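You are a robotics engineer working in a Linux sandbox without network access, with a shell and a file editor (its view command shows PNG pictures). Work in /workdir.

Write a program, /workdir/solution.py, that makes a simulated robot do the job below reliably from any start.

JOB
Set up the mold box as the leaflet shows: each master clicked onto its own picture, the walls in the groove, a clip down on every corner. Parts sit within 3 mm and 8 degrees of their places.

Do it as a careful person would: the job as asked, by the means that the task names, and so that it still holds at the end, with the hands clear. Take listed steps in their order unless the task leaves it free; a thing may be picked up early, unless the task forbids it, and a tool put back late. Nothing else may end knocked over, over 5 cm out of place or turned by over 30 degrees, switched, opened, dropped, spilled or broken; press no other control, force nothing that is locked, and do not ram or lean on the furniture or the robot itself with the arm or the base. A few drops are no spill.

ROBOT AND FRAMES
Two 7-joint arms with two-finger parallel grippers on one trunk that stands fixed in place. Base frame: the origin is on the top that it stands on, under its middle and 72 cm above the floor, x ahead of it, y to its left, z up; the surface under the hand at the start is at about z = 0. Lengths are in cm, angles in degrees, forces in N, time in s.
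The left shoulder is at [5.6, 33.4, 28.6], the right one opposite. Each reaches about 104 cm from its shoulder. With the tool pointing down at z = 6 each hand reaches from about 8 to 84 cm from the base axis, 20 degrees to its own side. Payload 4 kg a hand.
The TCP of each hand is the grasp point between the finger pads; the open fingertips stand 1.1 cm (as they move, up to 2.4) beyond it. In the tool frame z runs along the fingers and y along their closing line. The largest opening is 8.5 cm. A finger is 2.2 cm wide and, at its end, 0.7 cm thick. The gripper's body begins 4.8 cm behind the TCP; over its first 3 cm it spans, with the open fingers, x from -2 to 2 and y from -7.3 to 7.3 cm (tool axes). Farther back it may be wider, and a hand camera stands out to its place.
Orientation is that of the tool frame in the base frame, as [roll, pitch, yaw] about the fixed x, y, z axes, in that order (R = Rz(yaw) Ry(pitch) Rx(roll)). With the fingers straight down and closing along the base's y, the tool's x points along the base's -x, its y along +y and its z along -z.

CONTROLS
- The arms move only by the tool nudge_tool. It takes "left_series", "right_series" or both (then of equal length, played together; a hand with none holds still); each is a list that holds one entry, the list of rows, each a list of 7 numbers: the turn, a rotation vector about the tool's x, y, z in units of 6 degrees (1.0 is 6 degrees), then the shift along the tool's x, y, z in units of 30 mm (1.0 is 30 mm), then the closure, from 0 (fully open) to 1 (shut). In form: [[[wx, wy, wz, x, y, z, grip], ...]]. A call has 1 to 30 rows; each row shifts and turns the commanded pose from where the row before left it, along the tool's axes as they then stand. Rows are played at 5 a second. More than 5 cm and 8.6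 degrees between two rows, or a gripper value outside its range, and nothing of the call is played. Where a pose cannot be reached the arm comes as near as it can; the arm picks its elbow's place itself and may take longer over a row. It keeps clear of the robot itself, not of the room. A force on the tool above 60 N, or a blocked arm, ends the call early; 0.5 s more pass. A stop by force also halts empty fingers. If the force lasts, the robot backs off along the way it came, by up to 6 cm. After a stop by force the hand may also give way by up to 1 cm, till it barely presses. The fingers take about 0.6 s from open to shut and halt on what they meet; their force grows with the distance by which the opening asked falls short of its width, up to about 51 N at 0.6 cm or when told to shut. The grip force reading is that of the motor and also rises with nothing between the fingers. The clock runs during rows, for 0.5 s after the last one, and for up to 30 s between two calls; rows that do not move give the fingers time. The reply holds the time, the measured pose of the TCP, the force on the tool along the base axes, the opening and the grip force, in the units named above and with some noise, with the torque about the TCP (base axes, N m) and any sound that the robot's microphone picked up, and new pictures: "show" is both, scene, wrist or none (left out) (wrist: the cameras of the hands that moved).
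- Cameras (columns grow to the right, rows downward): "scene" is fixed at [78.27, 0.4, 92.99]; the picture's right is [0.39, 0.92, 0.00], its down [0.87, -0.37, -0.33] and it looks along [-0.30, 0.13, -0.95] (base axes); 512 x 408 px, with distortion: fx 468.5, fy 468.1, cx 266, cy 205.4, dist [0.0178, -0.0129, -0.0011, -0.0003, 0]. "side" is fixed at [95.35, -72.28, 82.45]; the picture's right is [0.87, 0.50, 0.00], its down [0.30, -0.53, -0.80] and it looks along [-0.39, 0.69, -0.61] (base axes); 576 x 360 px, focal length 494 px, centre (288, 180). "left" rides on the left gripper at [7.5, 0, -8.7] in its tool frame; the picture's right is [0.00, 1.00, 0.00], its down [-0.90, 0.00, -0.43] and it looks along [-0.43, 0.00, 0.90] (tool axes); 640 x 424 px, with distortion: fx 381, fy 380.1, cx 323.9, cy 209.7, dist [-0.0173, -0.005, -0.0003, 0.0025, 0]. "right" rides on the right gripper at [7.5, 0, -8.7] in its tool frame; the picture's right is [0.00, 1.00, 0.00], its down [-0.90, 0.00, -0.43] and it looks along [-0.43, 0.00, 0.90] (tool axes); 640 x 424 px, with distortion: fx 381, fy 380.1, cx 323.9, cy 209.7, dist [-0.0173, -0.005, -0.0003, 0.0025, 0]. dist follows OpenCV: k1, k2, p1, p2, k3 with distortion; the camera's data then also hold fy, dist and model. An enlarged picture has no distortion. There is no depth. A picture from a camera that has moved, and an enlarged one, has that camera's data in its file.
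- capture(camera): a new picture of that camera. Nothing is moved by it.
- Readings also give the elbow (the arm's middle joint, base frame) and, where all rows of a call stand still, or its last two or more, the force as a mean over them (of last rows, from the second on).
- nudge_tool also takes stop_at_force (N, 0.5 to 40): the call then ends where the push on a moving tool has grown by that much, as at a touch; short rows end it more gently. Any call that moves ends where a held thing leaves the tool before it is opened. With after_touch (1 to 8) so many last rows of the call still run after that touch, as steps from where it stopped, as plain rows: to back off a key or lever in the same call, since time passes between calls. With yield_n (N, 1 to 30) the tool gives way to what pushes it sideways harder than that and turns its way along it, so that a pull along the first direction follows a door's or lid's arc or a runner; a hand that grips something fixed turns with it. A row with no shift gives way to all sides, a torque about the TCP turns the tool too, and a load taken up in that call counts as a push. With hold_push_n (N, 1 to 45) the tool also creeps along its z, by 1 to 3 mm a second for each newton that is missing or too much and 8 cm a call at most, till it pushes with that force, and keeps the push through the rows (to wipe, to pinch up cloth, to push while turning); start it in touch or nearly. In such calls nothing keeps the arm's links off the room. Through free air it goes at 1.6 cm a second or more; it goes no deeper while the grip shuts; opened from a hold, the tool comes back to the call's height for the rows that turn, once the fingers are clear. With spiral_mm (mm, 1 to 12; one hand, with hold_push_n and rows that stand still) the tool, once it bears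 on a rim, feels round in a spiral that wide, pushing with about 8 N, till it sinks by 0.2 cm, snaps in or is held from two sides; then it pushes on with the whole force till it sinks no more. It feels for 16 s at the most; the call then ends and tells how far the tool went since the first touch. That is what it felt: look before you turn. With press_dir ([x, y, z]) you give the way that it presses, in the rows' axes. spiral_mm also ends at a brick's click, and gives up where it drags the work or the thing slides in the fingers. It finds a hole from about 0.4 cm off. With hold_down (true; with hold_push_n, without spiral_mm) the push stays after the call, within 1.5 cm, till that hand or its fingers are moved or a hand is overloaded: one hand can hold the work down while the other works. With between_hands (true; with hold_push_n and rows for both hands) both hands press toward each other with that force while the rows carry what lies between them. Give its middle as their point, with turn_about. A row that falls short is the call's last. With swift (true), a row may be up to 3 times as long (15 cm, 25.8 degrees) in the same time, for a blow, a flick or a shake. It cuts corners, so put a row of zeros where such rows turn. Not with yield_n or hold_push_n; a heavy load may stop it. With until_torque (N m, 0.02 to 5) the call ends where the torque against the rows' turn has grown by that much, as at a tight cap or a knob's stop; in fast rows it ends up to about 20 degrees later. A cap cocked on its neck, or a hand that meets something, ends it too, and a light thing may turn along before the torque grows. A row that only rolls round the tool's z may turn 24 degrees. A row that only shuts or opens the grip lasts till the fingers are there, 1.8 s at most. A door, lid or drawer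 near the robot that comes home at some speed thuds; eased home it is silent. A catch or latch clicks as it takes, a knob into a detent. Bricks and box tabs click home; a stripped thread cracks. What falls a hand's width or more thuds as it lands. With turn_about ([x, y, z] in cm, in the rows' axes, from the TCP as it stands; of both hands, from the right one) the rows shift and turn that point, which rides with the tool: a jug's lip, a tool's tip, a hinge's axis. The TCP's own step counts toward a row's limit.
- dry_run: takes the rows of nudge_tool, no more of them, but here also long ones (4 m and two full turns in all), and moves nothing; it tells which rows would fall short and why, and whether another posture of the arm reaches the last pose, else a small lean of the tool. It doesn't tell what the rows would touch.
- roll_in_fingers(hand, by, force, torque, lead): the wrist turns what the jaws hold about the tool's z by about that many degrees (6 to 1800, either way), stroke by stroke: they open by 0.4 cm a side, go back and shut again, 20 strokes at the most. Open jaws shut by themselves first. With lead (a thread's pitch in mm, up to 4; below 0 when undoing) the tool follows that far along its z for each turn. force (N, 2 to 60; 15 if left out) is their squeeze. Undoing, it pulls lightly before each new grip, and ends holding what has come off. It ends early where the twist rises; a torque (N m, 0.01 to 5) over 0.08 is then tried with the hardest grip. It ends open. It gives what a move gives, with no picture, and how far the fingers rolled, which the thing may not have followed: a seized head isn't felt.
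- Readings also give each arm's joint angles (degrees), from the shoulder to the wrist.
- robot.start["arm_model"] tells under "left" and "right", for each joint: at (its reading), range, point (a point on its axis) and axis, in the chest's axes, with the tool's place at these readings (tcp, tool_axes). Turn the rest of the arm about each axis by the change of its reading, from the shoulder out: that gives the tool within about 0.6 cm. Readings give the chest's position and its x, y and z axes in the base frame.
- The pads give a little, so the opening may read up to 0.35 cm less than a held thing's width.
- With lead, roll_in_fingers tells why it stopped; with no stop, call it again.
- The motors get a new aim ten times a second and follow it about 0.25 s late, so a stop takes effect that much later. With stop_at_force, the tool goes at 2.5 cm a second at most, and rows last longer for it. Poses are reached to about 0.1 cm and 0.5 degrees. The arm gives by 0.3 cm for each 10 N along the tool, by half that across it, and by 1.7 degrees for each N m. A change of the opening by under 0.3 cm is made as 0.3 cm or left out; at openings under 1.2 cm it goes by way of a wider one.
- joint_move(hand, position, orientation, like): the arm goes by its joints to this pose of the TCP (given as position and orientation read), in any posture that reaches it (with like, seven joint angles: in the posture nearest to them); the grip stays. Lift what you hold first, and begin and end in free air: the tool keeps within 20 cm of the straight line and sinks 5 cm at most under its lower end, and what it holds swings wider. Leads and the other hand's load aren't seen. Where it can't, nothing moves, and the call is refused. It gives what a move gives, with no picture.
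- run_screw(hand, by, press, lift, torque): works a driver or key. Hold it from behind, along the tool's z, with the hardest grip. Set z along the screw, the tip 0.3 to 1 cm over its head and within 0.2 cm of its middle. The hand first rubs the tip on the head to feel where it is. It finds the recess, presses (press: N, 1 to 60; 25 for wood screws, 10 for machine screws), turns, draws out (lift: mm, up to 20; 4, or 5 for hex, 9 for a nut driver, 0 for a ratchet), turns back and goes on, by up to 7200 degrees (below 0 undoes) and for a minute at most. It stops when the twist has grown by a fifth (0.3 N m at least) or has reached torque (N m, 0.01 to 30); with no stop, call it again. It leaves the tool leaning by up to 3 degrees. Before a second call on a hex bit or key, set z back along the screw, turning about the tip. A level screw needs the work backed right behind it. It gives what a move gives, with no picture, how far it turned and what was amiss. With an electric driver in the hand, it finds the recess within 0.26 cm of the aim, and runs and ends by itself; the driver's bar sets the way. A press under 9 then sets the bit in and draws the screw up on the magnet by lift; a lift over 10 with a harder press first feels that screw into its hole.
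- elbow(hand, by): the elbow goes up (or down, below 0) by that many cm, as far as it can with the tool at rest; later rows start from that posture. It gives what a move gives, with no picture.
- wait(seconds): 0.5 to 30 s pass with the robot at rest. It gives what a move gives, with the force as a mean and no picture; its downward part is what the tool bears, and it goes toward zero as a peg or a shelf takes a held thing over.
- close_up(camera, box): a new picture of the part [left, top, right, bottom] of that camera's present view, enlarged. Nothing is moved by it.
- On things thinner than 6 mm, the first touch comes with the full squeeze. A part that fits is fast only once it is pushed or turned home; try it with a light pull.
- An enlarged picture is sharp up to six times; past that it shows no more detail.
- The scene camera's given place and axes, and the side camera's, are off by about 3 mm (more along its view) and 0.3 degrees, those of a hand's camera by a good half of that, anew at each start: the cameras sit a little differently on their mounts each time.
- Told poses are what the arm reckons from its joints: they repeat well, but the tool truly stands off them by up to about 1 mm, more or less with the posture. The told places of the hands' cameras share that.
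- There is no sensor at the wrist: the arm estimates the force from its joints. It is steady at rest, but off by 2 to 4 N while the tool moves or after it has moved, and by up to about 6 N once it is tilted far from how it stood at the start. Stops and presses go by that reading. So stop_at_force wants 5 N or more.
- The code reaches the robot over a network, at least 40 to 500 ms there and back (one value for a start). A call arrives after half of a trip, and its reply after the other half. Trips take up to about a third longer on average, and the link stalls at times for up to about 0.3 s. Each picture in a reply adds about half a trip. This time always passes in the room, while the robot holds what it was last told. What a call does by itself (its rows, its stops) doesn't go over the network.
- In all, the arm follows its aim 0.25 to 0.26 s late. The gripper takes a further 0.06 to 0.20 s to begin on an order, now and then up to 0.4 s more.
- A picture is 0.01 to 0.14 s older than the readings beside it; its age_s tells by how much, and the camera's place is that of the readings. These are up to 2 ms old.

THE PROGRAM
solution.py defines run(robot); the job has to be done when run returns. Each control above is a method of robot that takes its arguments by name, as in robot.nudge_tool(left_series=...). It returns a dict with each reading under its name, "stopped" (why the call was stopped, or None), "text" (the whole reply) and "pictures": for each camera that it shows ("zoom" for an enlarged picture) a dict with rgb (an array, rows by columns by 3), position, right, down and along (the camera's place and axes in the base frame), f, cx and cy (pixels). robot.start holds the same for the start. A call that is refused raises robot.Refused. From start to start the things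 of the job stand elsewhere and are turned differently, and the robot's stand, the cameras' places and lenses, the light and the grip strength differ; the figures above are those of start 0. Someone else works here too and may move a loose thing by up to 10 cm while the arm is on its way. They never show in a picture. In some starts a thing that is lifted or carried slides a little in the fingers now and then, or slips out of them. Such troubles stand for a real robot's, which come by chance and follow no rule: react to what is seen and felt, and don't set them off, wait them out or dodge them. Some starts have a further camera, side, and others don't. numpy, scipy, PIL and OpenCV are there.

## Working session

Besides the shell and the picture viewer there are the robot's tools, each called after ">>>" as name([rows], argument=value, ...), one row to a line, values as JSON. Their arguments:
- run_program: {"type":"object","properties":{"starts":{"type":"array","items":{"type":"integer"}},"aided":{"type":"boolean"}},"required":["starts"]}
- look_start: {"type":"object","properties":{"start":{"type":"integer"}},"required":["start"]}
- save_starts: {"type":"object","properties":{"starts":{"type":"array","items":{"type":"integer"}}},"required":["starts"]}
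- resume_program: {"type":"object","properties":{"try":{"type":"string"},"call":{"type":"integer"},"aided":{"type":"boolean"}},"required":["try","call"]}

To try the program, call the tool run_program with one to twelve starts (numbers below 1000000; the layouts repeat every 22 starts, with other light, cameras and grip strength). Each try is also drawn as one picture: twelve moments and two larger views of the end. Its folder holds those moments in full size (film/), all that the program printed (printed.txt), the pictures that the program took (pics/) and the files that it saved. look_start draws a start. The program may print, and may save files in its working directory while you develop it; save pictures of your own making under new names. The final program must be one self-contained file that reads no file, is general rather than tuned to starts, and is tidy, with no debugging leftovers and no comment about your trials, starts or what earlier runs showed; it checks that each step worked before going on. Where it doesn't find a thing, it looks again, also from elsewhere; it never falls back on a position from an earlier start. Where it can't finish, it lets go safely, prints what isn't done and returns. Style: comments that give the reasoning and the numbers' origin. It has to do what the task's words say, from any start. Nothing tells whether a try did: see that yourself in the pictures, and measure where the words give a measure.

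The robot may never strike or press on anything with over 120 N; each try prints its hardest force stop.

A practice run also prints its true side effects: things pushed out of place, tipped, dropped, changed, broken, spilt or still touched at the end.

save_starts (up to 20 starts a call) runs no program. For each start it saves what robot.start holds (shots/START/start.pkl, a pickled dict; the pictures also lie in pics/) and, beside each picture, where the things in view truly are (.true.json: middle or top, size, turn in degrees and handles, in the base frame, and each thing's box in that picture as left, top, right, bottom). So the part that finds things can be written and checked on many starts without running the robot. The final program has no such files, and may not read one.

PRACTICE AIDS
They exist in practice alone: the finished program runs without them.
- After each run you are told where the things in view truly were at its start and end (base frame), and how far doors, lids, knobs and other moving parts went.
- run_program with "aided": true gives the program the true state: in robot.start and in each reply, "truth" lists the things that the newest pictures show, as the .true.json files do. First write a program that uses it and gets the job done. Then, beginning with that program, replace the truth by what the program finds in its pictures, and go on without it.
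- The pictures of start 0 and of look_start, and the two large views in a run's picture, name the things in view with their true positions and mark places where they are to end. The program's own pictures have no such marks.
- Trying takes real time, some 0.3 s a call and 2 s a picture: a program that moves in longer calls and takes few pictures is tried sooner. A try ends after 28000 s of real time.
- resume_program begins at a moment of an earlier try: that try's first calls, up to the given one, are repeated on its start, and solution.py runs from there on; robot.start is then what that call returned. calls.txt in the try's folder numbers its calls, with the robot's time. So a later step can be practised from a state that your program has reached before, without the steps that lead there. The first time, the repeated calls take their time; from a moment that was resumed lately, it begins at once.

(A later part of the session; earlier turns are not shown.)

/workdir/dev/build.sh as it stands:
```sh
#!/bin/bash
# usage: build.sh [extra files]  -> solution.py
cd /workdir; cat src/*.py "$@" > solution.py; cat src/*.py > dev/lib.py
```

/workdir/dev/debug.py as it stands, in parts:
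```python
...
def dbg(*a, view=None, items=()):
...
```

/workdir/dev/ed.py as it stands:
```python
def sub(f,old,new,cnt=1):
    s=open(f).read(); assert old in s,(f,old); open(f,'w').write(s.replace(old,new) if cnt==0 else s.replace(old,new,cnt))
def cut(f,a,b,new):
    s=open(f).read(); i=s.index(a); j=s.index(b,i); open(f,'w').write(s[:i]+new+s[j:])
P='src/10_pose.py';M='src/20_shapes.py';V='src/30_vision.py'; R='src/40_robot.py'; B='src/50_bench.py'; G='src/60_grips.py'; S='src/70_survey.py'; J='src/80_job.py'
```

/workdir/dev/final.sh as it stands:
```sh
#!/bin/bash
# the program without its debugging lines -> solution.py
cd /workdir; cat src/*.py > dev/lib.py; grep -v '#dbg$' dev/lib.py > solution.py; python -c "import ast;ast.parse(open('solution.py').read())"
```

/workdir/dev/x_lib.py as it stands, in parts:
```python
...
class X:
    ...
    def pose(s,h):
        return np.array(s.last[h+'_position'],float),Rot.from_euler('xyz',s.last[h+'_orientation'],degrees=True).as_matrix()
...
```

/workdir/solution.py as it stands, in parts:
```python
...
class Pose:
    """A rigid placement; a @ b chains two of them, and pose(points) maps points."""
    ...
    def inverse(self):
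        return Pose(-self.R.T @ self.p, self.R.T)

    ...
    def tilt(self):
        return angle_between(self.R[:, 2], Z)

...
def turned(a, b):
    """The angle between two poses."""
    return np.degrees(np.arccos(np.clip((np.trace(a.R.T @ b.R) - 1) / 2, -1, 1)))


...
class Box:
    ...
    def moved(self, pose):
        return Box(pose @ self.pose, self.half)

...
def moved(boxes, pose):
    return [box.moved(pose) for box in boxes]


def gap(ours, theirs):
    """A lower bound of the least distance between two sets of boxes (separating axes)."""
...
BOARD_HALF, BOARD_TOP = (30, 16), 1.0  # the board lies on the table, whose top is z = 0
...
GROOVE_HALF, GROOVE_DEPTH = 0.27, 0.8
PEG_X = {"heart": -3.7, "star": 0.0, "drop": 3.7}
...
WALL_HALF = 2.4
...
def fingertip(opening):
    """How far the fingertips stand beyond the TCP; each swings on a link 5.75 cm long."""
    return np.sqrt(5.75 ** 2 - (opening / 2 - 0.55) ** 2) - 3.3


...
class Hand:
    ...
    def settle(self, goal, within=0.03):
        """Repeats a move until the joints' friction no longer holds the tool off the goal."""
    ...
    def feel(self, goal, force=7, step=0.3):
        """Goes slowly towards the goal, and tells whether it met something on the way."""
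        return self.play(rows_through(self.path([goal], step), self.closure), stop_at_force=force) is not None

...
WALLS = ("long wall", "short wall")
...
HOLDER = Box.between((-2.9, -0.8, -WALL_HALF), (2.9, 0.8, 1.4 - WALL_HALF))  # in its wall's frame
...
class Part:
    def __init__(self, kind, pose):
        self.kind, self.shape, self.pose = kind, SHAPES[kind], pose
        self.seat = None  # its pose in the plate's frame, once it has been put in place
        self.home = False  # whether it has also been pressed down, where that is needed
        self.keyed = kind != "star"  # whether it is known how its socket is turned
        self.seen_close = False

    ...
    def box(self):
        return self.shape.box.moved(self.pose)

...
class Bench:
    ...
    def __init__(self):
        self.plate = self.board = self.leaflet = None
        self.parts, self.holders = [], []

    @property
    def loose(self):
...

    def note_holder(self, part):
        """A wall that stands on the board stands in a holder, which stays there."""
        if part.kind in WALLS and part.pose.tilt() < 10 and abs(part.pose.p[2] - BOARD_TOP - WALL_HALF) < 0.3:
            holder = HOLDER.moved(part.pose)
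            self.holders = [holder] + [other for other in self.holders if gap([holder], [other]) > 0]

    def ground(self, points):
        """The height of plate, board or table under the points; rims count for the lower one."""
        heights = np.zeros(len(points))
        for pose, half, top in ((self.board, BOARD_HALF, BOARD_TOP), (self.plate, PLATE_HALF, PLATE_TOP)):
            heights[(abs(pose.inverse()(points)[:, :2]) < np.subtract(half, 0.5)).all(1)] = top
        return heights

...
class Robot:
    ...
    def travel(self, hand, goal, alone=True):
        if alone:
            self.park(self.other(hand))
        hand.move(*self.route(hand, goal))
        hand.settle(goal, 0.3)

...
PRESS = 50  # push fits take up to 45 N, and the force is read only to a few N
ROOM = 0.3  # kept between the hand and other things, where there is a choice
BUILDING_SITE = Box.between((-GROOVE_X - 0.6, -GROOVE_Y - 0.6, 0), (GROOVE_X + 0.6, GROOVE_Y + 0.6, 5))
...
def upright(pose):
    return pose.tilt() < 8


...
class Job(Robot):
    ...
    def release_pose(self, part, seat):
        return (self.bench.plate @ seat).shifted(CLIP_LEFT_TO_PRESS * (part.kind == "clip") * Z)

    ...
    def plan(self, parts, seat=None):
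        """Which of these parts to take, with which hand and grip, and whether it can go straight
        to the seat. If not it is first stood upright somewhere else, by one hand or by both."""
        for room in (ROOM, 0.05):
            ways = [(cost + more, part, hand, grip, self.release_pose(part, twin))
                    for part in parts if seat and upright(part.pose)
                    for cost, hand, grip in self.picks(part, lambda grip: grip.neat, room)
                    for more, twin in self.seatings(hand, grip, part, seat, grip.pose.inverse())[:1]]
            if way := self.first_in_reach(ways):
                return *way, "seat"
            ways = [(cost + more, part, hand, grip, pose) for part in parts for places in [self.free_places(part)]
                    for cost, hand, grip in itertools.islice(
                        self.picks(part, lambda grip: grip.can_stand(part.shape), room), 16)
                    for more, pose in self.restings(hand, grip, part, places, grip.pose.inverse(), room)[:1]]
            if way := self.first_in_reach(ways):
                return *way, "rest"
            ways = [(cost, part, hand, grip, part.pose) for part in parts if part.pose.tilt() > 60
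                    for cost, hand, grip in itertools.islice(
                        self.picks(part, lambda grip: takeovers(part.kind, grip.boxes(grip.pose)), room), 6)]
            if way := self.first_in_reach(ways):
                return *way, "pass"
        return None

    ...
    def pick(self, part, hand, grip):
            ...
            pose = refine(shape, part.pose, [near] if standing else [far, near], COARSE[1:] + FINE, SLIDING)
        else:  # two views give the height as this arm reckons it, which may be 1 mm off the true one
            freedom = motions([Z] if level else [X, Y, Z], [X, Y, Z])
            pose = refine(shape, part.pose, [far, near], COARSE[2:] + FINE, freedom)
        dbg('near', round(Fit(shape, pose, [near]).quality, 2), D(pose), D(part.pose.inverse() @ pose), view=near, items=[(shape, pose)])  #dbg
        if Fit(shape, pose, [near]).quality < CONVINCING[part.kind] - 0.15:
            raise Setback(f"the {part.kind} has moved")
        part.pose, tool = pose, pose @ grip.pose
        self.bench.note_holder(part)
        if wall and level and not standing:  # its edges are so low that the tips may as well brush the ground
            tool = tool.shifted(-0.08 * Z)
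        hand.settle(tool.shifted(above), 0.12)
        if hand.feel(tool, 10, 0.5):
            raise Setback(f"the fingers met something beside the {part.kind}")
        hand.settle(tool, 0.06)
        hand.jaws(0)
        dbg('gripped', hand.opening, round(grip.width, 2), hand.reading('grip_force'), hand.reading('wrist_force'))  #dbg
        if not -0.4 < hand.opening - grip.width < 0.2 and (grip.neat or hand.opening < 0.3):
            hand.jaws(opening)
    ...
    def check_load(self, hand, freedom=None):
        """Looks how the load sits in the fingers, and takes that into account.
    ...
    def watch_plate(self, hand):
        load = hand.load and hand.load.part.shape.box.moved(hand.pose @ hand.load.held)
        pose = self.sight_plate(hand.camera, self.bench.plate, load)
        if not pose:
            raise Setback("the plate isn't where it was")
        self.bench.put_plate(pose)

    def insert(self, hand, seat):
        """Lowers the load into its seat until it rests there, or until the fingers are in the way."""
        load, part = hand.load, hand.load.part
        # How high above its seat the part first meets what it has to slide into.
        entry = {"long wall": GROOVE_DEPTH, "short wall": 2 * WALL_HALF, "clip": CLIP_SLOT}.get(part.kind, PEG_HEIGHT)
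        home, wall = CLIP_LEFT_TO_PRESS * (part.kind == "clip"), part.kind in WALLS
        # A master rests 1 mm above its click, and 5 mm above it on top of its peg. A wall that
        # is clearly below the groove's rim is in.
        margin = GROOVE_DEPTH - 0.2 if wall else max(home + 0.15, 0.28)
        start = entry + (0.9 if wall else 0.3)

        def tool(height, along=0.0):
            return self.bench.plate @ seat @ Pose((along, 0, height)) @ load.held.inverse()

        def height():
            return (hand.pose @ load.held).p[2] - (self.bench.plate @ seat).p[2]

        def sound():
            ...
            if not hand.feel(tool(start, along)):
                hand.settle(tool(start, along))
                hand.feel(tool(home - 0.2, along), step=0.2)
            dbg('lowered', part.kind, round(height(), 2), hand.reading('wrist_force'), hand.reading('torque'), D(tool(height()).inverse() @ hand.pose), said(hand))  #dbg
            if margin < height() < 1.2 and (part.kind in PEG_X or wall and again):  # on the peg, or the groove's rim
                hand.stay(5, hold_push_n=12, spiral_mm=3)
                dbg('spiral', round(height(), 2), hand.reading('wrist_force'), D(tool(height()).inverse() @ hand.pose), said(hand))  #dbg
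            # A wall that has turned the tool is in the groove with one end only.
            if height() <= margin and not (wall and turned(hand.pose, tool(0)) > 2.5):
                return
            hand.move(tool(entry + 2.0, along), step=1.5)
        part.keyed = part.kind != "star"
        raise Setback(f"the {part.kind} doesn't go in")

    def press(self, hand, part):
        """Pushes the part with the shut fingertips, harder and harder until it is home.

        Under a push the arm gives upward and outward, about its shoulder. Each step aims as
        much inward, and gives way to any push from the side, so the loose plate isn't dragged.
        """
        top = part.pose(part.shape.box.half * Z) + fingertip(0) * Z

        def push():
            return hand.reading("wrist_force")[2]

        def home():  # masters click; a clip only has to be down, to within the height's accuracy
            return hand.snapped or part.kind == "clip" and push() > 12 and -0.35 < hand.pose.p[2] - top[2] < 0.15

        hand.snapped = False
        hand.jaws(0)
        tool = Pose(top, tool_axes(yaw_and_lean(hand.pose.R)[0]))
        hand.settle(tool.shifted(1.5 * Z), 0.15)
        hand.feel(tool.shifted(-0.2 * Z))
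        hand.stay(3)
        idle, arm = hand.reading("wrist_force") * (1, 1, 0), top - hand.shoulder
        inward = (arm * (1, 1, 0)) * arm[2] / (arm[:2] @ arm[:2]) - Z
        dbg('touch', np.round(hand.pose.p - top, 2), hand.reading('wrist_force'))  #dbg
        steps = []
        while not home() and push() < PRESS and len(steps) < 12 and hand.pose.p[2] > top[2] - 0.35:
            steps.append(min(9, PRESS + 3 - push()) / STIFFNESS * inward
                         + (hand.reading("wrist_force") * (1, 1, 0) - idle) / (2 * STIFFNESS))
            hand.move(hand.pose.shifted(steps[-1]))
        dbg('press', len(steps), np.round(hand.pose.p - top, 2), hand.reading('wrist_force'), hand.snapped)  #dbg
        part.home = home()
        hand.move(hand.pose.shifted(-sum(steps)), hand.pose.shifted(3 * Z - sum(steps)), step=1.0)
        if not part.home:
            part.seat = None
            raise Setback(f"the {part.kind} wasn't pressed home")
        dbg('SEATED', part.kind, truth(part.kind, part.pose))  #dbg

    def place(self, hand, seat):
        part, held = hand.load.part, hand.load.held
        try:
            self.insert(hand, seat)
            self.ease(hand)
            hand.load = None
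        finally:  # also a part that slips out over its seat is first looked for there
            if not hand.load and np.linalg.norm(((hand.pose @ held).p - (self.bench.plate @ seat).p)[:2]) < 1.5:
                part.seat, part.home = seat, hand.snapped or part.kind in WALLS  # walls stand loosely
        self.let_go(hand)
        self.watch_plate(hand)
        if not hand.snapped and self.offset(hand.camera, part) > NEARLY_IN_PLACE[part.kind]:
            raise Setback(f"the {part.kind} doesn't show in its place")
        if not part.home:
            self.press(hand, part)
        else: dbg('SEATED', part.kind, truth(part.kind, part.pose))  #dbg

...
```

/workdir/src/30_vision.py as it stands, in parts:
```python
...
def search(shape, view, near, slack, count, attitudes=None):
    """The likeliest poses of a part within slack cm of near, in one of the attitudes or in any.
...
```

View /workdir/runs/032_start3001/film.png

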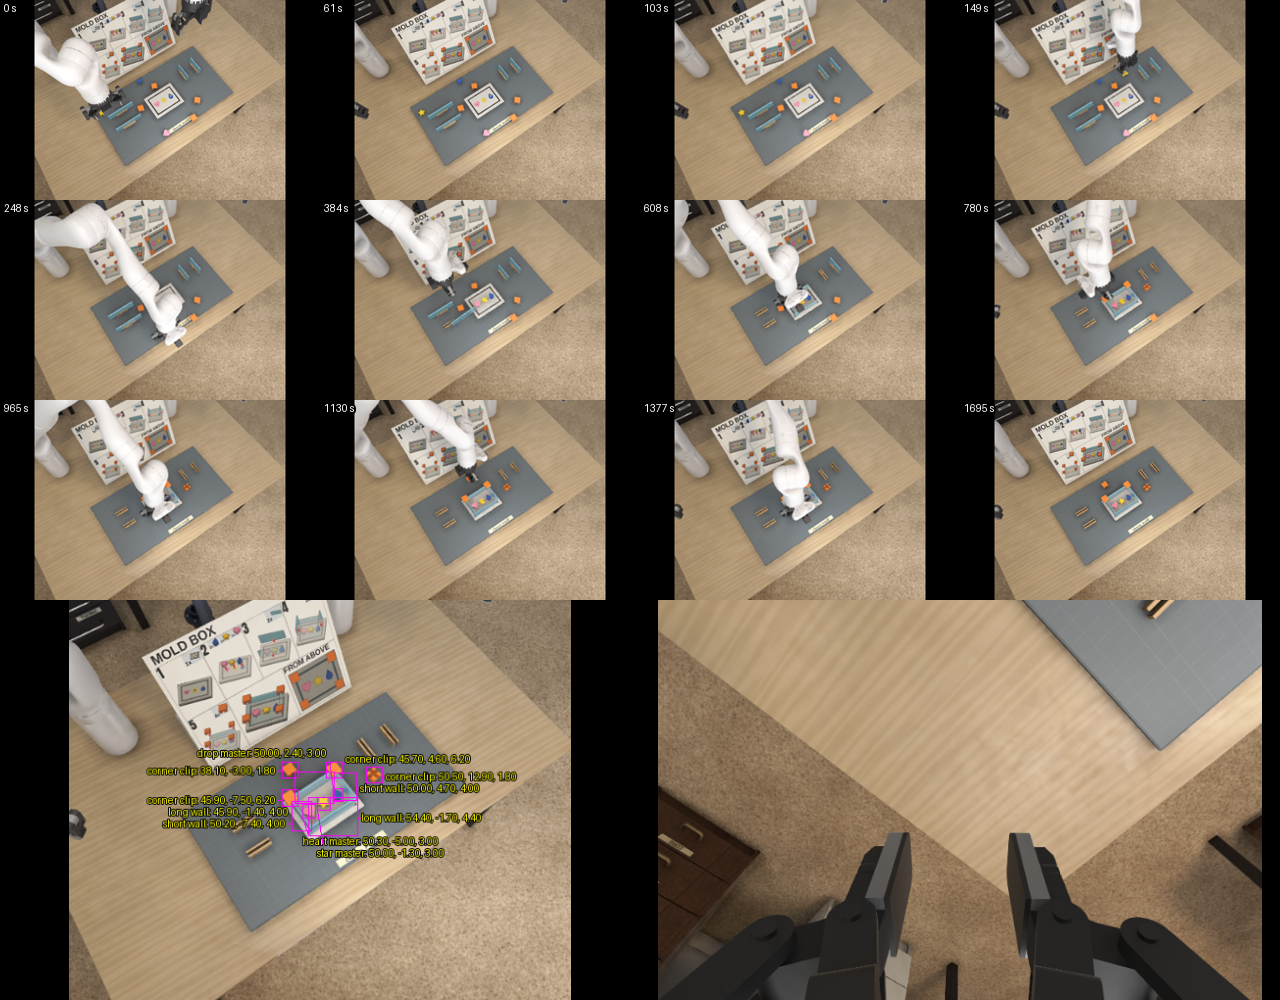

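```bash
cd /workdir && python dev/odd.py 032_start3000 032_start3003 032_start3005 032_start3006 032_start3007 032_start3008 032_start3002 032_start3004 | grep -v " teal \| plan \| dry " | cut -c1-170; sed -n 1,67p runs/032_start3001/log.txt | grep -v " spot \| plate " | cut -c1-200
```

```text
== 032_start3000
#53 159s rested star <-0.06 -0.02 0.06|0.3 -0.2 -0.2> TRUE [60.2, 17.7, 1.6] y162.0 t0
#76 201s   > nudge_tool {} [heard: thud, stopped in row 10 (left hand): the held thing left the tool; the commanded pose is now the]
#76 201s SETBACK the star slipped out of the fingers [(0.0, heard: thud / stopped in row 10 (left hand): the held thing left the tool; the comma), (8.53, )]
#81 213s sight scene short wall ((0.58), (0.89), <44.17 22.45 3.40|-0.0 0.0 -0.0>, <0.01 0.01 0.00|0.0 -0.0 0.0>) TRUE [44.0, 22.5, 3.4] y-180.0 t0 [o022]
#90 213s sight scene star None TRUE [52.7, 2.8, 3.0] y3.0 t0 [o031]
#103 246s load 0.95 <0.33 0.01 -0.00|0.0 -0.0 -0.1> 2.83 TRUE [52.6, 2.5, 3.0] y3.0 t1 <52.54 2.38 2.95|-0.5 0.0 147.0> [o036]
#119 289s plate left [(0.24), (0.97), (0.83)] 119 <-0.29 -0.49 0.00|0.0 0.0 -4.0> [o040]
#350 704s near 0.16 <37.82 0.27 1.83|0.0 -0.0 148.9> <0.03 -0.00 0.03|0.0 0.0 0.0> [o094]
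#350 704s SETBACK the clip has moved [(4.56, ), (1.47, )]
#363 730s sight scene clip None TRUE [39.6, -8.7, 1.8] y61.0 t0 [o102]
#440 867s   > nudge_tool {} [stopped in row 9 (left hand): the held thing left the tool; the commanded pose is now the ]
#440 867s SETBACK the clip slipped out of the fingers [(0.0, stopped in row 9 (left hand): the held thing left the tool; the comman), (0.0, )]
#446 878s sits right short wall 0.94 12 <0.00 0.53 0.00|0.0 0.0 -0.2> TRUE [51.4, 5.5, 4.0] y177.0 t0 [o125]
#452 878s sits right clip 0.37 18 <0.22 -0.36 0.00|0.0 0.0 1.6> TRUE [56.1, 9.4, 1.8] y87.0 t0 [o131]
#457 889s sits right clip 0.68 9 <0.13 0.34 0.00|0.0 0.0 0.0> TRUE [56.1, 9.4, 1.8] y87.0 t0 [o135]
#460 896s sits right clip 0.46 18 <-0.37 -0.36 0.00|0.0 0.0 -0.2> TRUE [56.1, 9.4, 1.8] y87.0 t0 [o137]
#463 907s plate left [(0.78), (0.78), (0.78)] 38 <0.08 0.18 0.00|0.0 0.0 -0.0> [o138]
#469 919s SETBACK the clip wasnt pressed home [(0.0, ), (0.0, )]
#484 943s sight scene clip ((0.38), 1, <55.68 4.92 8.38|3.7 129.6 121.3>, <-0.40 -0.11 2.18|72.0 72.1 67.3>) TRUE [56.1, 9.4, 1.8] y87.0 t0 [o148]
press [30, 34, 24, 18, 20, 16, 0, 15] low [0.14, 0.01, 0.12, -0.03, 0.02, -0.01, 0.03, 0.24, 0.2, 0.28, 0.33]
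== 032_start3003
#53 146s rested star <0.05 0.02 0.07|-0.2 -0.1 -0.2> TRUE [38.1, -5.3, 1.6] y162.0 t0
#118 268s   > nudge_tool {} [stopped in row 23 (right hand): the held thing left the tool; the commanded pose is now th]
#118 268s SETBACK the heart slipped out of the fingers [(0.0, ), (0.0, stopped in row 23 (right hand): the held thing left the tool; the comm)]
#125 276s sight scene short wall ((0.54), (0.63), <44.07 10.39 3.40|180.0 -0.3 -0.0>, <-0.22 0.11 0.00|0.1 180.0 0.0>) TRUE [44.0, 10.5, 3.4] y-180.0 t0 [o035]
#129 276s sight scene heart None TRUE [62.6, -28.1, 1.9] y152.0 t90 [o039]
#145 311s   > nudge_tool {} [stopped in row 4 (right hand): the held thing left the tool; the commanded pose is now the]
#145 311s SETBACK the heart slipped out of the fingers [(0.0, ), (0.0, stopped in row 4 (right hand): the held thing left the tool; the comma)]
#153 322s sight scene short wall ((0.54), (0.63), <44.07 10.39 3.40|-0.0 -0.0 -0.2>, <-0.00 0.00 -0.00|0.0 0.0 180.0>) TRUE [44.0, 10.5, 3.4] y-180.0 t0 [o050]
#159 322s sight scene heart ((0.43), 1, <61.24 -27.46 1.55|0.0 0.0 116.4>, <-1.34 0.89 0.02|12.4 98.9 73.1>) TRUE [60.3, -27.8, 1.6] y-63.0 t0 [o056]
#208 414s rested drop <0.08 -0.03 -0.05|-0.1 -0.2 -0.1> TRUE [57.9, -20.1, 1.6] y91.0 t0
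#250 476s sight right long wall ((0.59), (0.79), <50.47 -24.15 3.40|-0.0 0.0 89.7>, <-0.08 -0.01 0.00|-0.0 -0.0 -0.0>) TRUE [50.5, -24.0, 3.4] y90.0 t0 [o076]
#317 584s lowered short wall 0.47 [ 0.7 -2.4  5.5] [ 0.42  0.19 -0.14] <0.04 -0.01 0.00|-0.1 -0.1 0.1>
#346 635s plate left [(0.79), (0.79), (0.79)] 49 <0.01 -0.00 0.00|0.0 0.0 -0.0> [o102]
press [20, 29, 38, 17, 19, 19, 16] low [0.06, 0.14, 0.11, -0.04, -0.08, 0.47, -0.05, 0.32, 0.31, 0.23, 0.25]
== 032_start3005
#68 171s plate left [(0.38), (0.92), (0.83)] 115 <-0.29 -0.38 0.00|0.0 0.0 -0.1> [o022]
#161 312s load 0.63 <0.00 -0.02 -0.00|0.0 -0.0 0.2> 0.48 TRUE [54.6, 9.7, 6.9] y90.0 t0 <54.72 9.63 6.87|0.3 -0.2 89.8> [o042]
#360 628s near 0.22 <38.25 41.88 1.22|14.4 -120.0 -120.0> <0.00 -0.08 -0.03|0.0 0.1 -0.0> [o088]
#360 628s SETBACK the clip has moved [(4.56, ), (0.0, )]
#375 651s sight scene clip ((0.2), 1, <38.80 41.26 1.46|33.1 -3.4 -91.3>, <-0.38 0.16 -0.76|-68.1 77.7 30.5>) TRUE [34.4, 50.0, 1.3] y94.0 t90 [o098]
#393 688s rested clip <-0.06 0.02 0.19|-0.1 0.4 0.0> TRUE [53.9, 25.1, 2.1] y90.0 t20
press [24, 32, 22, 12, 17, 14, 17] low [0.05, 0.08, 0.09, 0.0, -0.03, 0.04, 0.01, 0.25, 0.27, 0.22, 0.25]
== 032_start3006
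#75 205s plate left [(0.57), (0.99), (0.89)] 112 <-0.06 0.54 0.00|0.0 0.0 0.2> [o022]
#139 314s plate left [(0.62), (0.98), (0.98)] 91 <0.06 0.47 0.00|0.0 0.0 1.9> [o036]
#247 508s plate left [(0.79), (0.79), (0.79)] 50 <0.01 -0.04 0.00|0.0 0.0 0.0> [o064]
#360 697s rested clip <0.06 -0.03 -0.03|0.1 0.1 -0.3> TRUE [40.8, -15.5, 2.1] y-133.0 t20
press [23, 34, 18, 20, 18, 16, 17] low [0.15, 0.18, 0.17, 0.04, 0.02, -0.04, -0.07, 0.3, 0.25, 0.19, 0.2]
== 032_start3007
#96 220s rested heart <0.00 -0.01 0.03|-0.2 -0.1 0.3> TRUE [60.0, -18.0, 1.8] y0.0 t6
#155 308s plate right [(0.6), (0.98), (0.98)] 92 <-0.05 0.42 0.00|0.0 0.0 1.7> [o041]
#371 649s rested clip <-0.02 -0.01 -0.01|-0.3 0.0 -0.0> TRUE [38.0, 0.2, 1.8] y92.0 t1
press [32, 27, 20, 12, 12, 16, 16] low [0.08, 0.03, 0.17, -0.05, 0.03, -0.01, -0.03, 0.22, 0.26, 0.3, 0.25]
== 032_start3008
#64 154s lowered star 0.21 [-2.1 -0.5  1.4] [0.31 0.12 0.04] <0.04 -0.08 -0.00|-0.1 -0.3 -0.1>
#134 252s plate right [(0.58), (0.96), (0.96)] 91 <0.03 0.38 0.00|0.0 0.0 1.5> [o036]
#239 406s plate left [(0.77), (0.78), (0.77)] 49 <0.00 -0.08 0.00|0.0 0.0 -0.1> [o064]
#361 564s rested clip <-0.03 -0.00 0.02|0.3 -0.1 -0.2> TRUE [60.0, 24.9, 1.8] y31.0 t1
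press [29, 22, 22, 13, 14, 18, 20] low [0.21, 0.16, 0.12, 0.03, 0.0, -0.06, -0.08, 0.26, 0.32, 0.3, 0.25]
== 032_start3002
#96 198s rested heart <0.00 0.04 -0.04|0.1 -0.4 0.2> TRUE [60.2, -33.9, 1.7] y150.0 t3
#389 602s taken 2.6 2.6000000000000005 <0.00 0.00 2.30|180.0 -0.0 0.0> [-0.6 -2.1  2.2]
#395 619s rested clip <0.08 0.11 -0.11|-0.0 -0.2 0.0> TRUE [38.1, -3.8, 1.8] y89.0 t1
press [27, 23, 21, 20, 13, 16, 17] low [0.1, 0.09, 0.12, -0.01, -0.02, 0.04, -0.02, 0.28, 0.35, 0.37, 0.3]
== 032_start3004
#347 614s sight left clip ((0.8), 1, <45.22 31.79 1.30|34.0 107.2 107.2>, <-1.41 0.07 0.44|36.2 -53.4 -61.3>) TRUE [45.1, 31.9, 1.3] y145.0 t90 [o088]
#361 640s rested clip <-0.03 -0.04 -0.01|-0.4 0.1 0.3> TRUE [54.0, 15.2, 2.1] y0.0 t20
press [25, 24, 31, 18, 16, 16, 16] low [0.07, 0.15, 0.09, 0.06, 0.04, 0.01, -0.03, 0.3, 0.29, 0.3, 0.34]
#12 26s calibrated <0.03 -0.02 0.05|-0.0 0.0 -0.0> <49.81 -0.02 2.40|0.0 0.0 90.0> 0.9483903802530265 
#19 50s calibrated <0.14 -0.07 -0.01|-0.0 -0.0 -0.0> <50.11 0.04 2.40|0.0 0.0 89.8> 0.9630192728107815 
#36 61s plan star left 1.47 grip <-0.14 0.05 2.13|145.6 105.8 0.0> 2.86 twists 246 235 leans 0 0 
#39 112s sight left star ((0.94), 1, <38.57 -26.68 1.55|-0.0 0.0 -67.3>, <0.07 -0.20 -0.00|0.0 -0.0 0.3>) TRUE [38.6, -26.7, 1.6] y77.0 t0 [o015]
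#41 114s near 0.96 <38.54 -26.68 1.46|-0.0 0.0 -67.3> <-0.01 -0.03 -0.09|-0.0 -0.0 0.0> [o016]
#43 118s gripped 2.83 2.86 43.8 [-2.3 -0.7 -0.3] 
#44 118s load0 0.94 0.95 
#44 118s load 0.94 <-0.02 -0.01 -0.00|-0.0 0.0 -0.1> 2.83 TRUE [38.6, -26.7, 1.6] y77.0 t0 <38.51 -26.69 1.47|-0.3 -0.3 -67.2> [o017]
#47 121s   dry left <52.13 2.22 15.85|90.0 -2.4 2.4> left hand would fall short: row 2, 3, 4 (row 2: joint 4 at its end (1 is at the shoulder); short by 0.6 cm and 0.0 degrees; another posture of the 
#48 121s   dry left <52.21 2.22 15.87|87.3 -25.9 25.9> left hand would fall short: row 2, 3, 4 (row 2: joint 4 at its end (1 is at the shoulder); short by 0.6 cm and 0.0 degrees; another posture of th
#49 121s   dry left <52.09 2.22 15.86|89.6 9.3 -9.4> left hand would fall short: row 2, 3, 4 (row 2: joint 4 at its end (1 is at the shoulder); short by 0.6 cm and 0.0 degrees; another posture of the 
#50 121s   dry left <52.17 2.22 15.85|89.2 -14.2 14.1> left hand would fall short: row 2, 3, 4 (row 2: joint 4 at its end (1 is at the shoulder); short by 0.6 cm and 0.0 degrees; another posture of th
#51 121s   dry left <52.24 2.22 15.89|84.2 -37.6 37.5> left hand would fall short: row 2, 3, 4 (row 2: joint 4 at its end (1 is at the shoulder); short by 0.6 cm and 0.0 degrees; another posture of th
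#52 121s   dry left <52.13 2.22 16.15|18.6 117.5 -117.5> left hand would fall short: row 2, 3, 4 (row 2: joint 4 at its end (1 is at the shoulder); short by 0.6 cm and 0.0 degrees; another posture of 
#53 121s   dry left <52.13 2.22 15.85|90.0 -2.4 2.4> left hand would fall short: row 2, 3, 4 (row 2: joint 4 at its end (1 is at the shoulder); short by 0.6 cm and 0.0 degrees; another posture of the 
#54 121s   dry left <52.21 2.22 15.87|87.3 -25.9 25.9> left hand would fall short: row 2, 3, 4 (row 2: joint 4 at its end (1 is at the shoulder); short by 0.6 cm and 0.0 degrees; another posture of th
#55 121s   dry left <52.09 2.22 15.86|89.6 9.3 -9.4> left hand would fall short: row 2, 3, 4 (row 2: joint 4 at its end (1 is at the shoulder); short by 0.6 cm and 0.0 degrees; another posture of the 
#56 121s   dry left <52.17 2.22 15.85|89.2 -14.2 14.1> left hand would fall short: row 2, 3, 4 (row 2: joint 4 at its end (1 is at the shoulder); short by 0.6 cm and 0.0 degrees; another posture of th
#57 121s   dry left <52.24 2.22 15.89|84.2 -37.6 37.5> left hand would fall short: row 2, 3, 4 (row 2: joint 4 at its end (1 is at the shoulder); short by 0.6 cm and 0.0 degrees; another posture of th
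#58 121s   dry left <52.13 2.22 16.15|18.6 117.5 -117.5> left hand would fall short: row 2, 3, 4 (row 2: joint 4 at its end (1 is at the shoulder); short by 0.6 cm and 0.0 degrees; another posture of 
#59 121s   dry left <52.13 2.22 15.85|90.0 -2.4 2.4> left hand would fall short: row 2, 3, 4 (row 2: joint 4 at its end (1 is at the shoulder); short by 0.6 cm and 0.0 degrees; another posture of the 
#60 121s   dry left <52.21 2.22 15.87|87.3 -25.9 25.9> left hand would fall short: row 2, 3, 4 (row 2: joint 4 at its end (1 is at the shoulder); short by 0.6 cm and 0.0 degrees; another posture of th
#61 121s   dry left <52.13 2.22 15.85|90.0 -2.4 2.4> left hand would fall short: row 2, 3, 4 (row 2: joint 4 at its end (1 is at the shoulder); short by 0.6 cm and 0.0 degrees; another posture of the 
#62 121s   dry left <52.21 2.22 15.87|87.3 -25.9 25.9> left hand would fall short: row 2, 3, 4 (row 2: joint 4 at its end (1 is at the shoulder); short by 0.6 cm and 0.0 degrees; another posture of th
#63 121s   dry left <52.16 2.22 16.15|3.3 125.7 -125.7> left hand would fall short: row 2, 3, 4 (row 2: joint 4 at its end (1 is at the shoulder); short by 0.6 cm and 0.0 degrees; another posture of t
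#64 121s   dry left <52.16 2.22 16.15|3.3 125.7 -125.7> left hand would fall short: row 2, 3, 4 (row 2: joint 4 at its end (1 is at the shoulder); short by 0.6 cm and 0.0 degrees; another posture of t
#65 121s   dry left <52.16 2.22 16.15|3.3 125.7 -125.7> left hand would fall short: row 2, 3, 4 (row 2: joint 4 at its end (1 is at the shoulder); short by 0.6 cm and 0.0 degrees; another posture of t
#66 121s   dry left <52.16 2.22 16.15|3.3 125.7 -125.7> left hand would fall short: row 2, 3, 4 (row 2: joint 4 at its end (1 is at the shoulder); short by 0.6 cm and 0.0 degrees; another posture of t
#67 121s   dry left <52.13 2.22 16.15|18.6 117.5 -117.5> left hand would fall short: row 2, 3, 4 (row 2: joint 4 at its end (1 is at the shoulder); short by 0.6 cm and 0.0 degrees; another posture of 
#68 121s   dry left <52.09 2.22 15.86|89.6 9.3 -9.4> left hand would fall short: row 2, 3, 4 (row 2: joint 4 at its end (1 is at the shoulder); short by 0.6 cm and 0.0 degrees; another posture of the 
#69 121s   dry left <52.17 2.22 15.85|89.2 -14.2 14.1> left hand would fall short: row 2, 3, 4 (row 2: joint 4 at its end (1 is at the shoulder); short by 0.6 cm and 0.0 degrees; another posture of th
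#70 121s   dry left <52.24 2.22 15.89|84.2 -37.6 37.5> left hand would fall short: row 2, 3, 4 (row 2: joint 4 at its end (1 is at the shoulder); short by 0.6 cm and 0.0 degrees; another posture of th
#71 121s   dry left <52.13 2.22 15.85|90.0 -2.4 2.4> left hand would fall short: row 2, 3, 4 (row 2: joint 4 at its end (1 is at the shoulder); short by 0.6 cm and 0.0 degrees; another posture of the 
#72 121s   dry left <52.21 2.22 15.87|87.3 -25.9 25.9> left hand would fall short: row 2, 3, 4 (row 2: joint 4 at its end (1 is at the shoulder); short by 0.6 cm and 0.0 degrees; another posture of th
#73 121s   dry left <52.28 2.22 15.95|74.6 -60.4 60.4> left hand would fall short: row 2, 3, 4 (row 2: joint 4 at its end (1 is at the shoulder); short by 0.6 cm and 0.0 degrees; another posture of th
#74 121s   dry left <52.28 2.22 15.95|74.6 -60.4 60.4> left hand would fall short: row 2, 3, 4 (row 2: joint 4 at its end (1 is at the shoulder); short by 0.6 cm and 0.0 degrees; another posture of th
#75 121s   dry left <52.16 2.22 16.15|3.3 125.7 -125.7> left hand would fall short: row 2, 3, 4 (row 2: joint 4 at its end (1 is at the shoulder); short by 0.6 cm and 0.0 degrees; another posture of t
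#76 121s   dry left <52.13 2.22 19.15|18.6 117.5 -117.5> left hand would fall short: row 2, 3, 4 (row 2: joint 4 at its end (1 is at the shoulder); short by 0.6 cm and 0.0 degrees; another posture of 
#77 121s   dry left <52.06 2.22 19.11|44.0 98.8 -98.8> left hand would fall short: row 2, 3, 4 (row 2: joint 4 at its end (1 is at the shoulder); short by 0.6 cm and 0.0 degrees; another posture of th
#78 121s   dry left <52.03 2.22 18.91|85.6 32.8 -32.8> left hand would fall short: row 2, 3, 4 (row 2: joint 4 at its end (1 is at the shoulder); short by 0.6 cm and 0.0 degrees; another posture of th
#79 121s   dry left <52.09 2.22 18.86|89.6 9.3 -9.4> left hand would fall short: row 2, 3, 4 (row 2: joint 4 at its end (1 is at the shoulder); short by 0.6 cm and 0.0 degrees; another posture of the 
#80 121s   dry left <52.17 2.22 18.85|89.2 -14.2 14.1> left hand would fall short: row 2, 3, 4 (row 2: joint 4 at its end (1 is at the shoulder); short by 0.6 cm and 0.0 degrees; another posture of th
#81 121s   dry left <52.24 2.22 18.89|84.2 -37.6 37.5> left hand would fall short: row 2, 3, 4 (row 2: joint 4 at its end (1 is at the shoulder); short by 0.6 cm and 0.0 degrees; another posture of th
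#82 121s   dry left <52.09 2.22 19.13|32.1 108.5 -108.5> left hand would fall short: row 2, 3, 4 (row 2: joint 4 at its end (1 is at the shoulder); short by 0.6 cm and 0.0 degrees; another posture of 
#83 121s   dry left <52.00 2.22 19.02|70.7 67.0 -67.1> left hand would fall short: row 2, 3, 4 (row 2: joint 4 at its end (1 is at the shoulder); short by 0.6 cm and 0.0 degrees; another posture of th
#84 121s   dry left <52.06 2.22 18.88|88.2 21.1 -21.2> left hand would fall short: row 2, 3, 4 (row 2: joint 4 at its end (1 is at the shoulder); short by 0.6 cm and 0.0 degrees; another posture of th
#85 121s   dry left <52.13 2.22 18.85|90.0 -2.4 2.4> left hand would fall short: row 2, 3, 4 (row 2: joint 4 at its end (1 is at the shoulder); short by 0.6 cm and 0.0 degrees; another posture of the 
#86 121s   dry left <52.21 2.22 18.87|87.3 -25.9 25.9> left hand would fall short: row 2, 3, 4 (row 2: joint 4 at its end (1 is at the shoulder); short by 0.6 cm and 0.0 degrees; another posture of th
#86 121s SETBACK the hands find no way to meet [(2.83, ), (8.51, )] 
#91 141s load0 0.94 0.95 
#91 141s load 0.94 <0.01 0.00 0.00|0.0 0.0 0.1> 2.83 TRUE [38.4, 9.1, 4.6] y-96.0 t0 <38.14 9.06 4.59|-0.0 -0.1 119.8> [o018]
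#93 146s rested star <-0.03 0.04 0.04|-0.0 0.0 0.0> TRUE [38.5, 9.1, 1.6] y-96.0 t0 
```

```bash
cd /workdir && cat runs/02[4-9]_*/log.txt runs/03[0-2]_*/log.txt 2>/dev/null | grep "lowered .* wall\|spiral [-0-9]" | python -c "
import sys,re,numpy as np
H=[]
for l in sys.stdin:
    if 'lowered' in l:
        h=float(re.search(r'wall (-?[\d.]+)',l).group(1)); r=[float(x) for x in re.search(r'\|([^>]*)>',l).group(1).split()]
        H.append((h,np.linalg.norm(r)))
H=np.array(H); print(len(H)); print(np.sort(H[:,0]).round(2)[[0,1,2,5,10]], np.sort(H[:,0])[-45:]); print(np.sort(H[H[:,0]<0.5,1])[-10:].round(2))
"
```

```text
155
[-0.08 -0.08 -0.08 -0.06 -0.06] [0.72 0.72 0.72 0.73 0.74 0.75 0.75 0.75 0.75 0.75 0.75 0.75 0.76 0.76
 0.76 0.77 0.78 0.78 0.78 0.78 0.79 0.79 0.79 0.79 0.8  0.81 0.81 0.83
 0.83 0.84 0.84 0.85 0.86 0.87 1.04 1.05 1.06 1.08 1.08 1.11 1.12 1.13
 1.15 1.5  2.06]
[0.37 0.37 0.37 0.4  0.41 0.42 0.44 0.44 0.45 0.52]
```

```bash
cd /workdir && cat > /tmp/e.py <<'E'
from ed import *
sub(B,'''        self.parts, self.holders = [], []
''','''        self.parts, self.holders = [], []
        self.walls_handled = False
''')
cut(B,'    def note_holder(self, part):','    def ground(self','''    def in_holder(self, wall):
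        here = HOLDER.moved(wall.pose).pose
        return wall.pose.tilt() < 3 and any(
            (abs(holder.pose.inverse()(here.p)) < (1.5, 0.6, 0.3)).all() and abs(holder.pose.R[:, 1] @ here.R[:, 0]) < 0.1
            for holder in self.holders)

    def note_holder(self, part):
        """A wall that stands on the board stands in a holder, which stays there. Once walls have
        been handled, one may also have fallen so; from then on known holders are only corrected."""
        standing = part.kind in WALLS and part.pose.tilt() < 10 and abs(part.pose.p[2] - BOARD_TOP - WALL_HALF) < 0.3
        if standing and (not self.walls_handled or self.in_holder(part)):
            holder = HOLDER.moved(part.pose)
            self.holders = [holder] + [other for other in self.holders if gap([holder], [other]) > 0]

''')
sub(B,'''        return wall.pose.tilt() < 3 and any(
            (abs(holder.pose.inverse()(here.p)) < (1.5, 0.6, 0.3)).all() and abs(holder.pose.R[:, 1] @ here.R[:, 0]) < 0.1
            for holder in self.holders)
''','''        offs = [holder.pose.inverse() @ here for holder in self.holders]
        return any((abs(off.p) < (1.5, 0.6, 0.3)).all() and abs(off.R[0, 0]) > np.cos(np.radians(6)) for off in offs)
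''')
sub(J,'''        to the seat. If not it is first stood upright somewhere else, by one hand or by both."""
        for room in (ROOM, 0.05):
            ways = [(cost + more, part, hand, grip, self.release_pose(part, twin))
                    for part in parts if seat and upright(part.pose)
''','''        to the seat. If not it is first stood upright somewhere else, by one hand or by both.
        Only in a holder can a wall be measured as exactly as the groove needs."""
        ready = [part for part in parts
                 if seat and upright(part.pose) and (part.kind not in WALLS or self.bench.in_holder(part))]
        for room in (ROOM, 0.05):
            ways = [(cost + more, part, hand, grip, self.release_pose(part, twin)) for part in ready
''')
sub(J,'''        self.bench.note_holder(part)
        if wall and level and not standing:''','''        self.bench.note_holder(part)
        self.bench.walls_handled |= wall
        if wall and level and not standing:''')
sub(J,'''        # A master rests 1 mm above its click, and 5 mm above it on top of its peg. A wall that
        # is clearly below the groove's rim is in.
        margin = GROOVE_DEPTH - 0.2 if wall else max(home + 0.15, 0.28)
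''','''        # A master rests 1 mm above its click, and 5 mm above it on top of its peg. A wall with one
        # end on the groove's rim is 3 to 4 mm too high in its middle.
        margin = 0.2 if wall else max(home + 0.15, 0.28)
''')
sub(J,'turned(hand.pose, tool(0)) > 2.5)','turned(hand.pose, tool(0)) > 1.5)')
sub(J,'''        top = part.pose(part.shape.box.half * Z) + fingertip(0) * Z

        def push():''','''        top = part.pose(part.shape.box.half * Z) + fingertip(0) * Z
        most = FIRM if part.kind in WALLS else PRESS  # a wall stands loosely, and is only felt

        def push():''')
sub(J,'''        def home():  # masters click; a clip only has to be down, to within the height's accuracy
            return hand.snapped or part.kind == "clip" and push() > 12 and -0.35 < hand.pose.p[2] - top[2] < 0.15
''','''        def home():  # masters click; the rest only has to be down, to within the height's accuracy
            return hand.snapped or part.kind not in PEG_X and push() >= FIRM and -0.35 < hand.pose.p[2] - top[2] < 0.15
''')
sub(J,'while not home() and push() < PRESS and','while not home() and push() < most and')
sub(J,'min(9, PRESS + 3 - push())','min(9, most + 3 - push())')
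sub(J,'''ROOM = 0.3 ''','''FIRM = 12  # a push that the reading's errors can't feign
ROOM = 0.3 ''')
sub(J,'''                part.seat, part.home = seat, hand.snapped or part.kind in WALLS  # walls stand loosely''','''                part.seat, part.home = seat, hand.snapped''')
sub(B,'''# whether it has also been pressed down, where that is needed''','''# whether it has also been pressed down''')
sub(J,"dbg('press', len(steps),","dbg('press', part.kind.replace(' ', '_'), len(steps),")
E
PYTHONPATH=dev:$PYTHONPATH python /tmp/e.py && dev/final.sh && python /tmp/unused.py; awk 'length>120{print FILENAME": "FNR": "length": "$0}' solution.py
cat > /tmp/hack2.py <<'E'

SETBACKS = (Setback,)
# set the 1st and 3rd wall 0.5 cm off lengthwise, with one end on the rim, and take it for seated
_ins = Job.insert
_offs = [0.5, 0, -0.45, 0, 0.45, 0, 0, 0.6] + [0] * 30
def _insert(self, hand, seat):
    part = hand.load.part
    k = _offs.pop(0) if part.kind in WALLS else 0
    if not k: return _ins(self, hand, seat)
    dbg('FAKE', k)
    load = hand.load
    tool = lambda h: self.bench.plate @ seat @ Pose((k, 0, h)) @ load.held.inverse()
    hand.snapped = False
    self.travel(hand, tool(7)); self.watch_plate(hand); self.check_load(hand)
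    hand.settle(tool(6)); hand.feel(tool(-0.2), step=0.2)
Job.insert = _insert
E
dev/build.sh dev/debug.py /tmp/hack2.py
```

```text
unused def __matmul__
unused def __call__
no self use find_plate
no self use ease
no self use press
undefined set()
line lengths Counter({100: 80, 110: 42, 120: 1})
```

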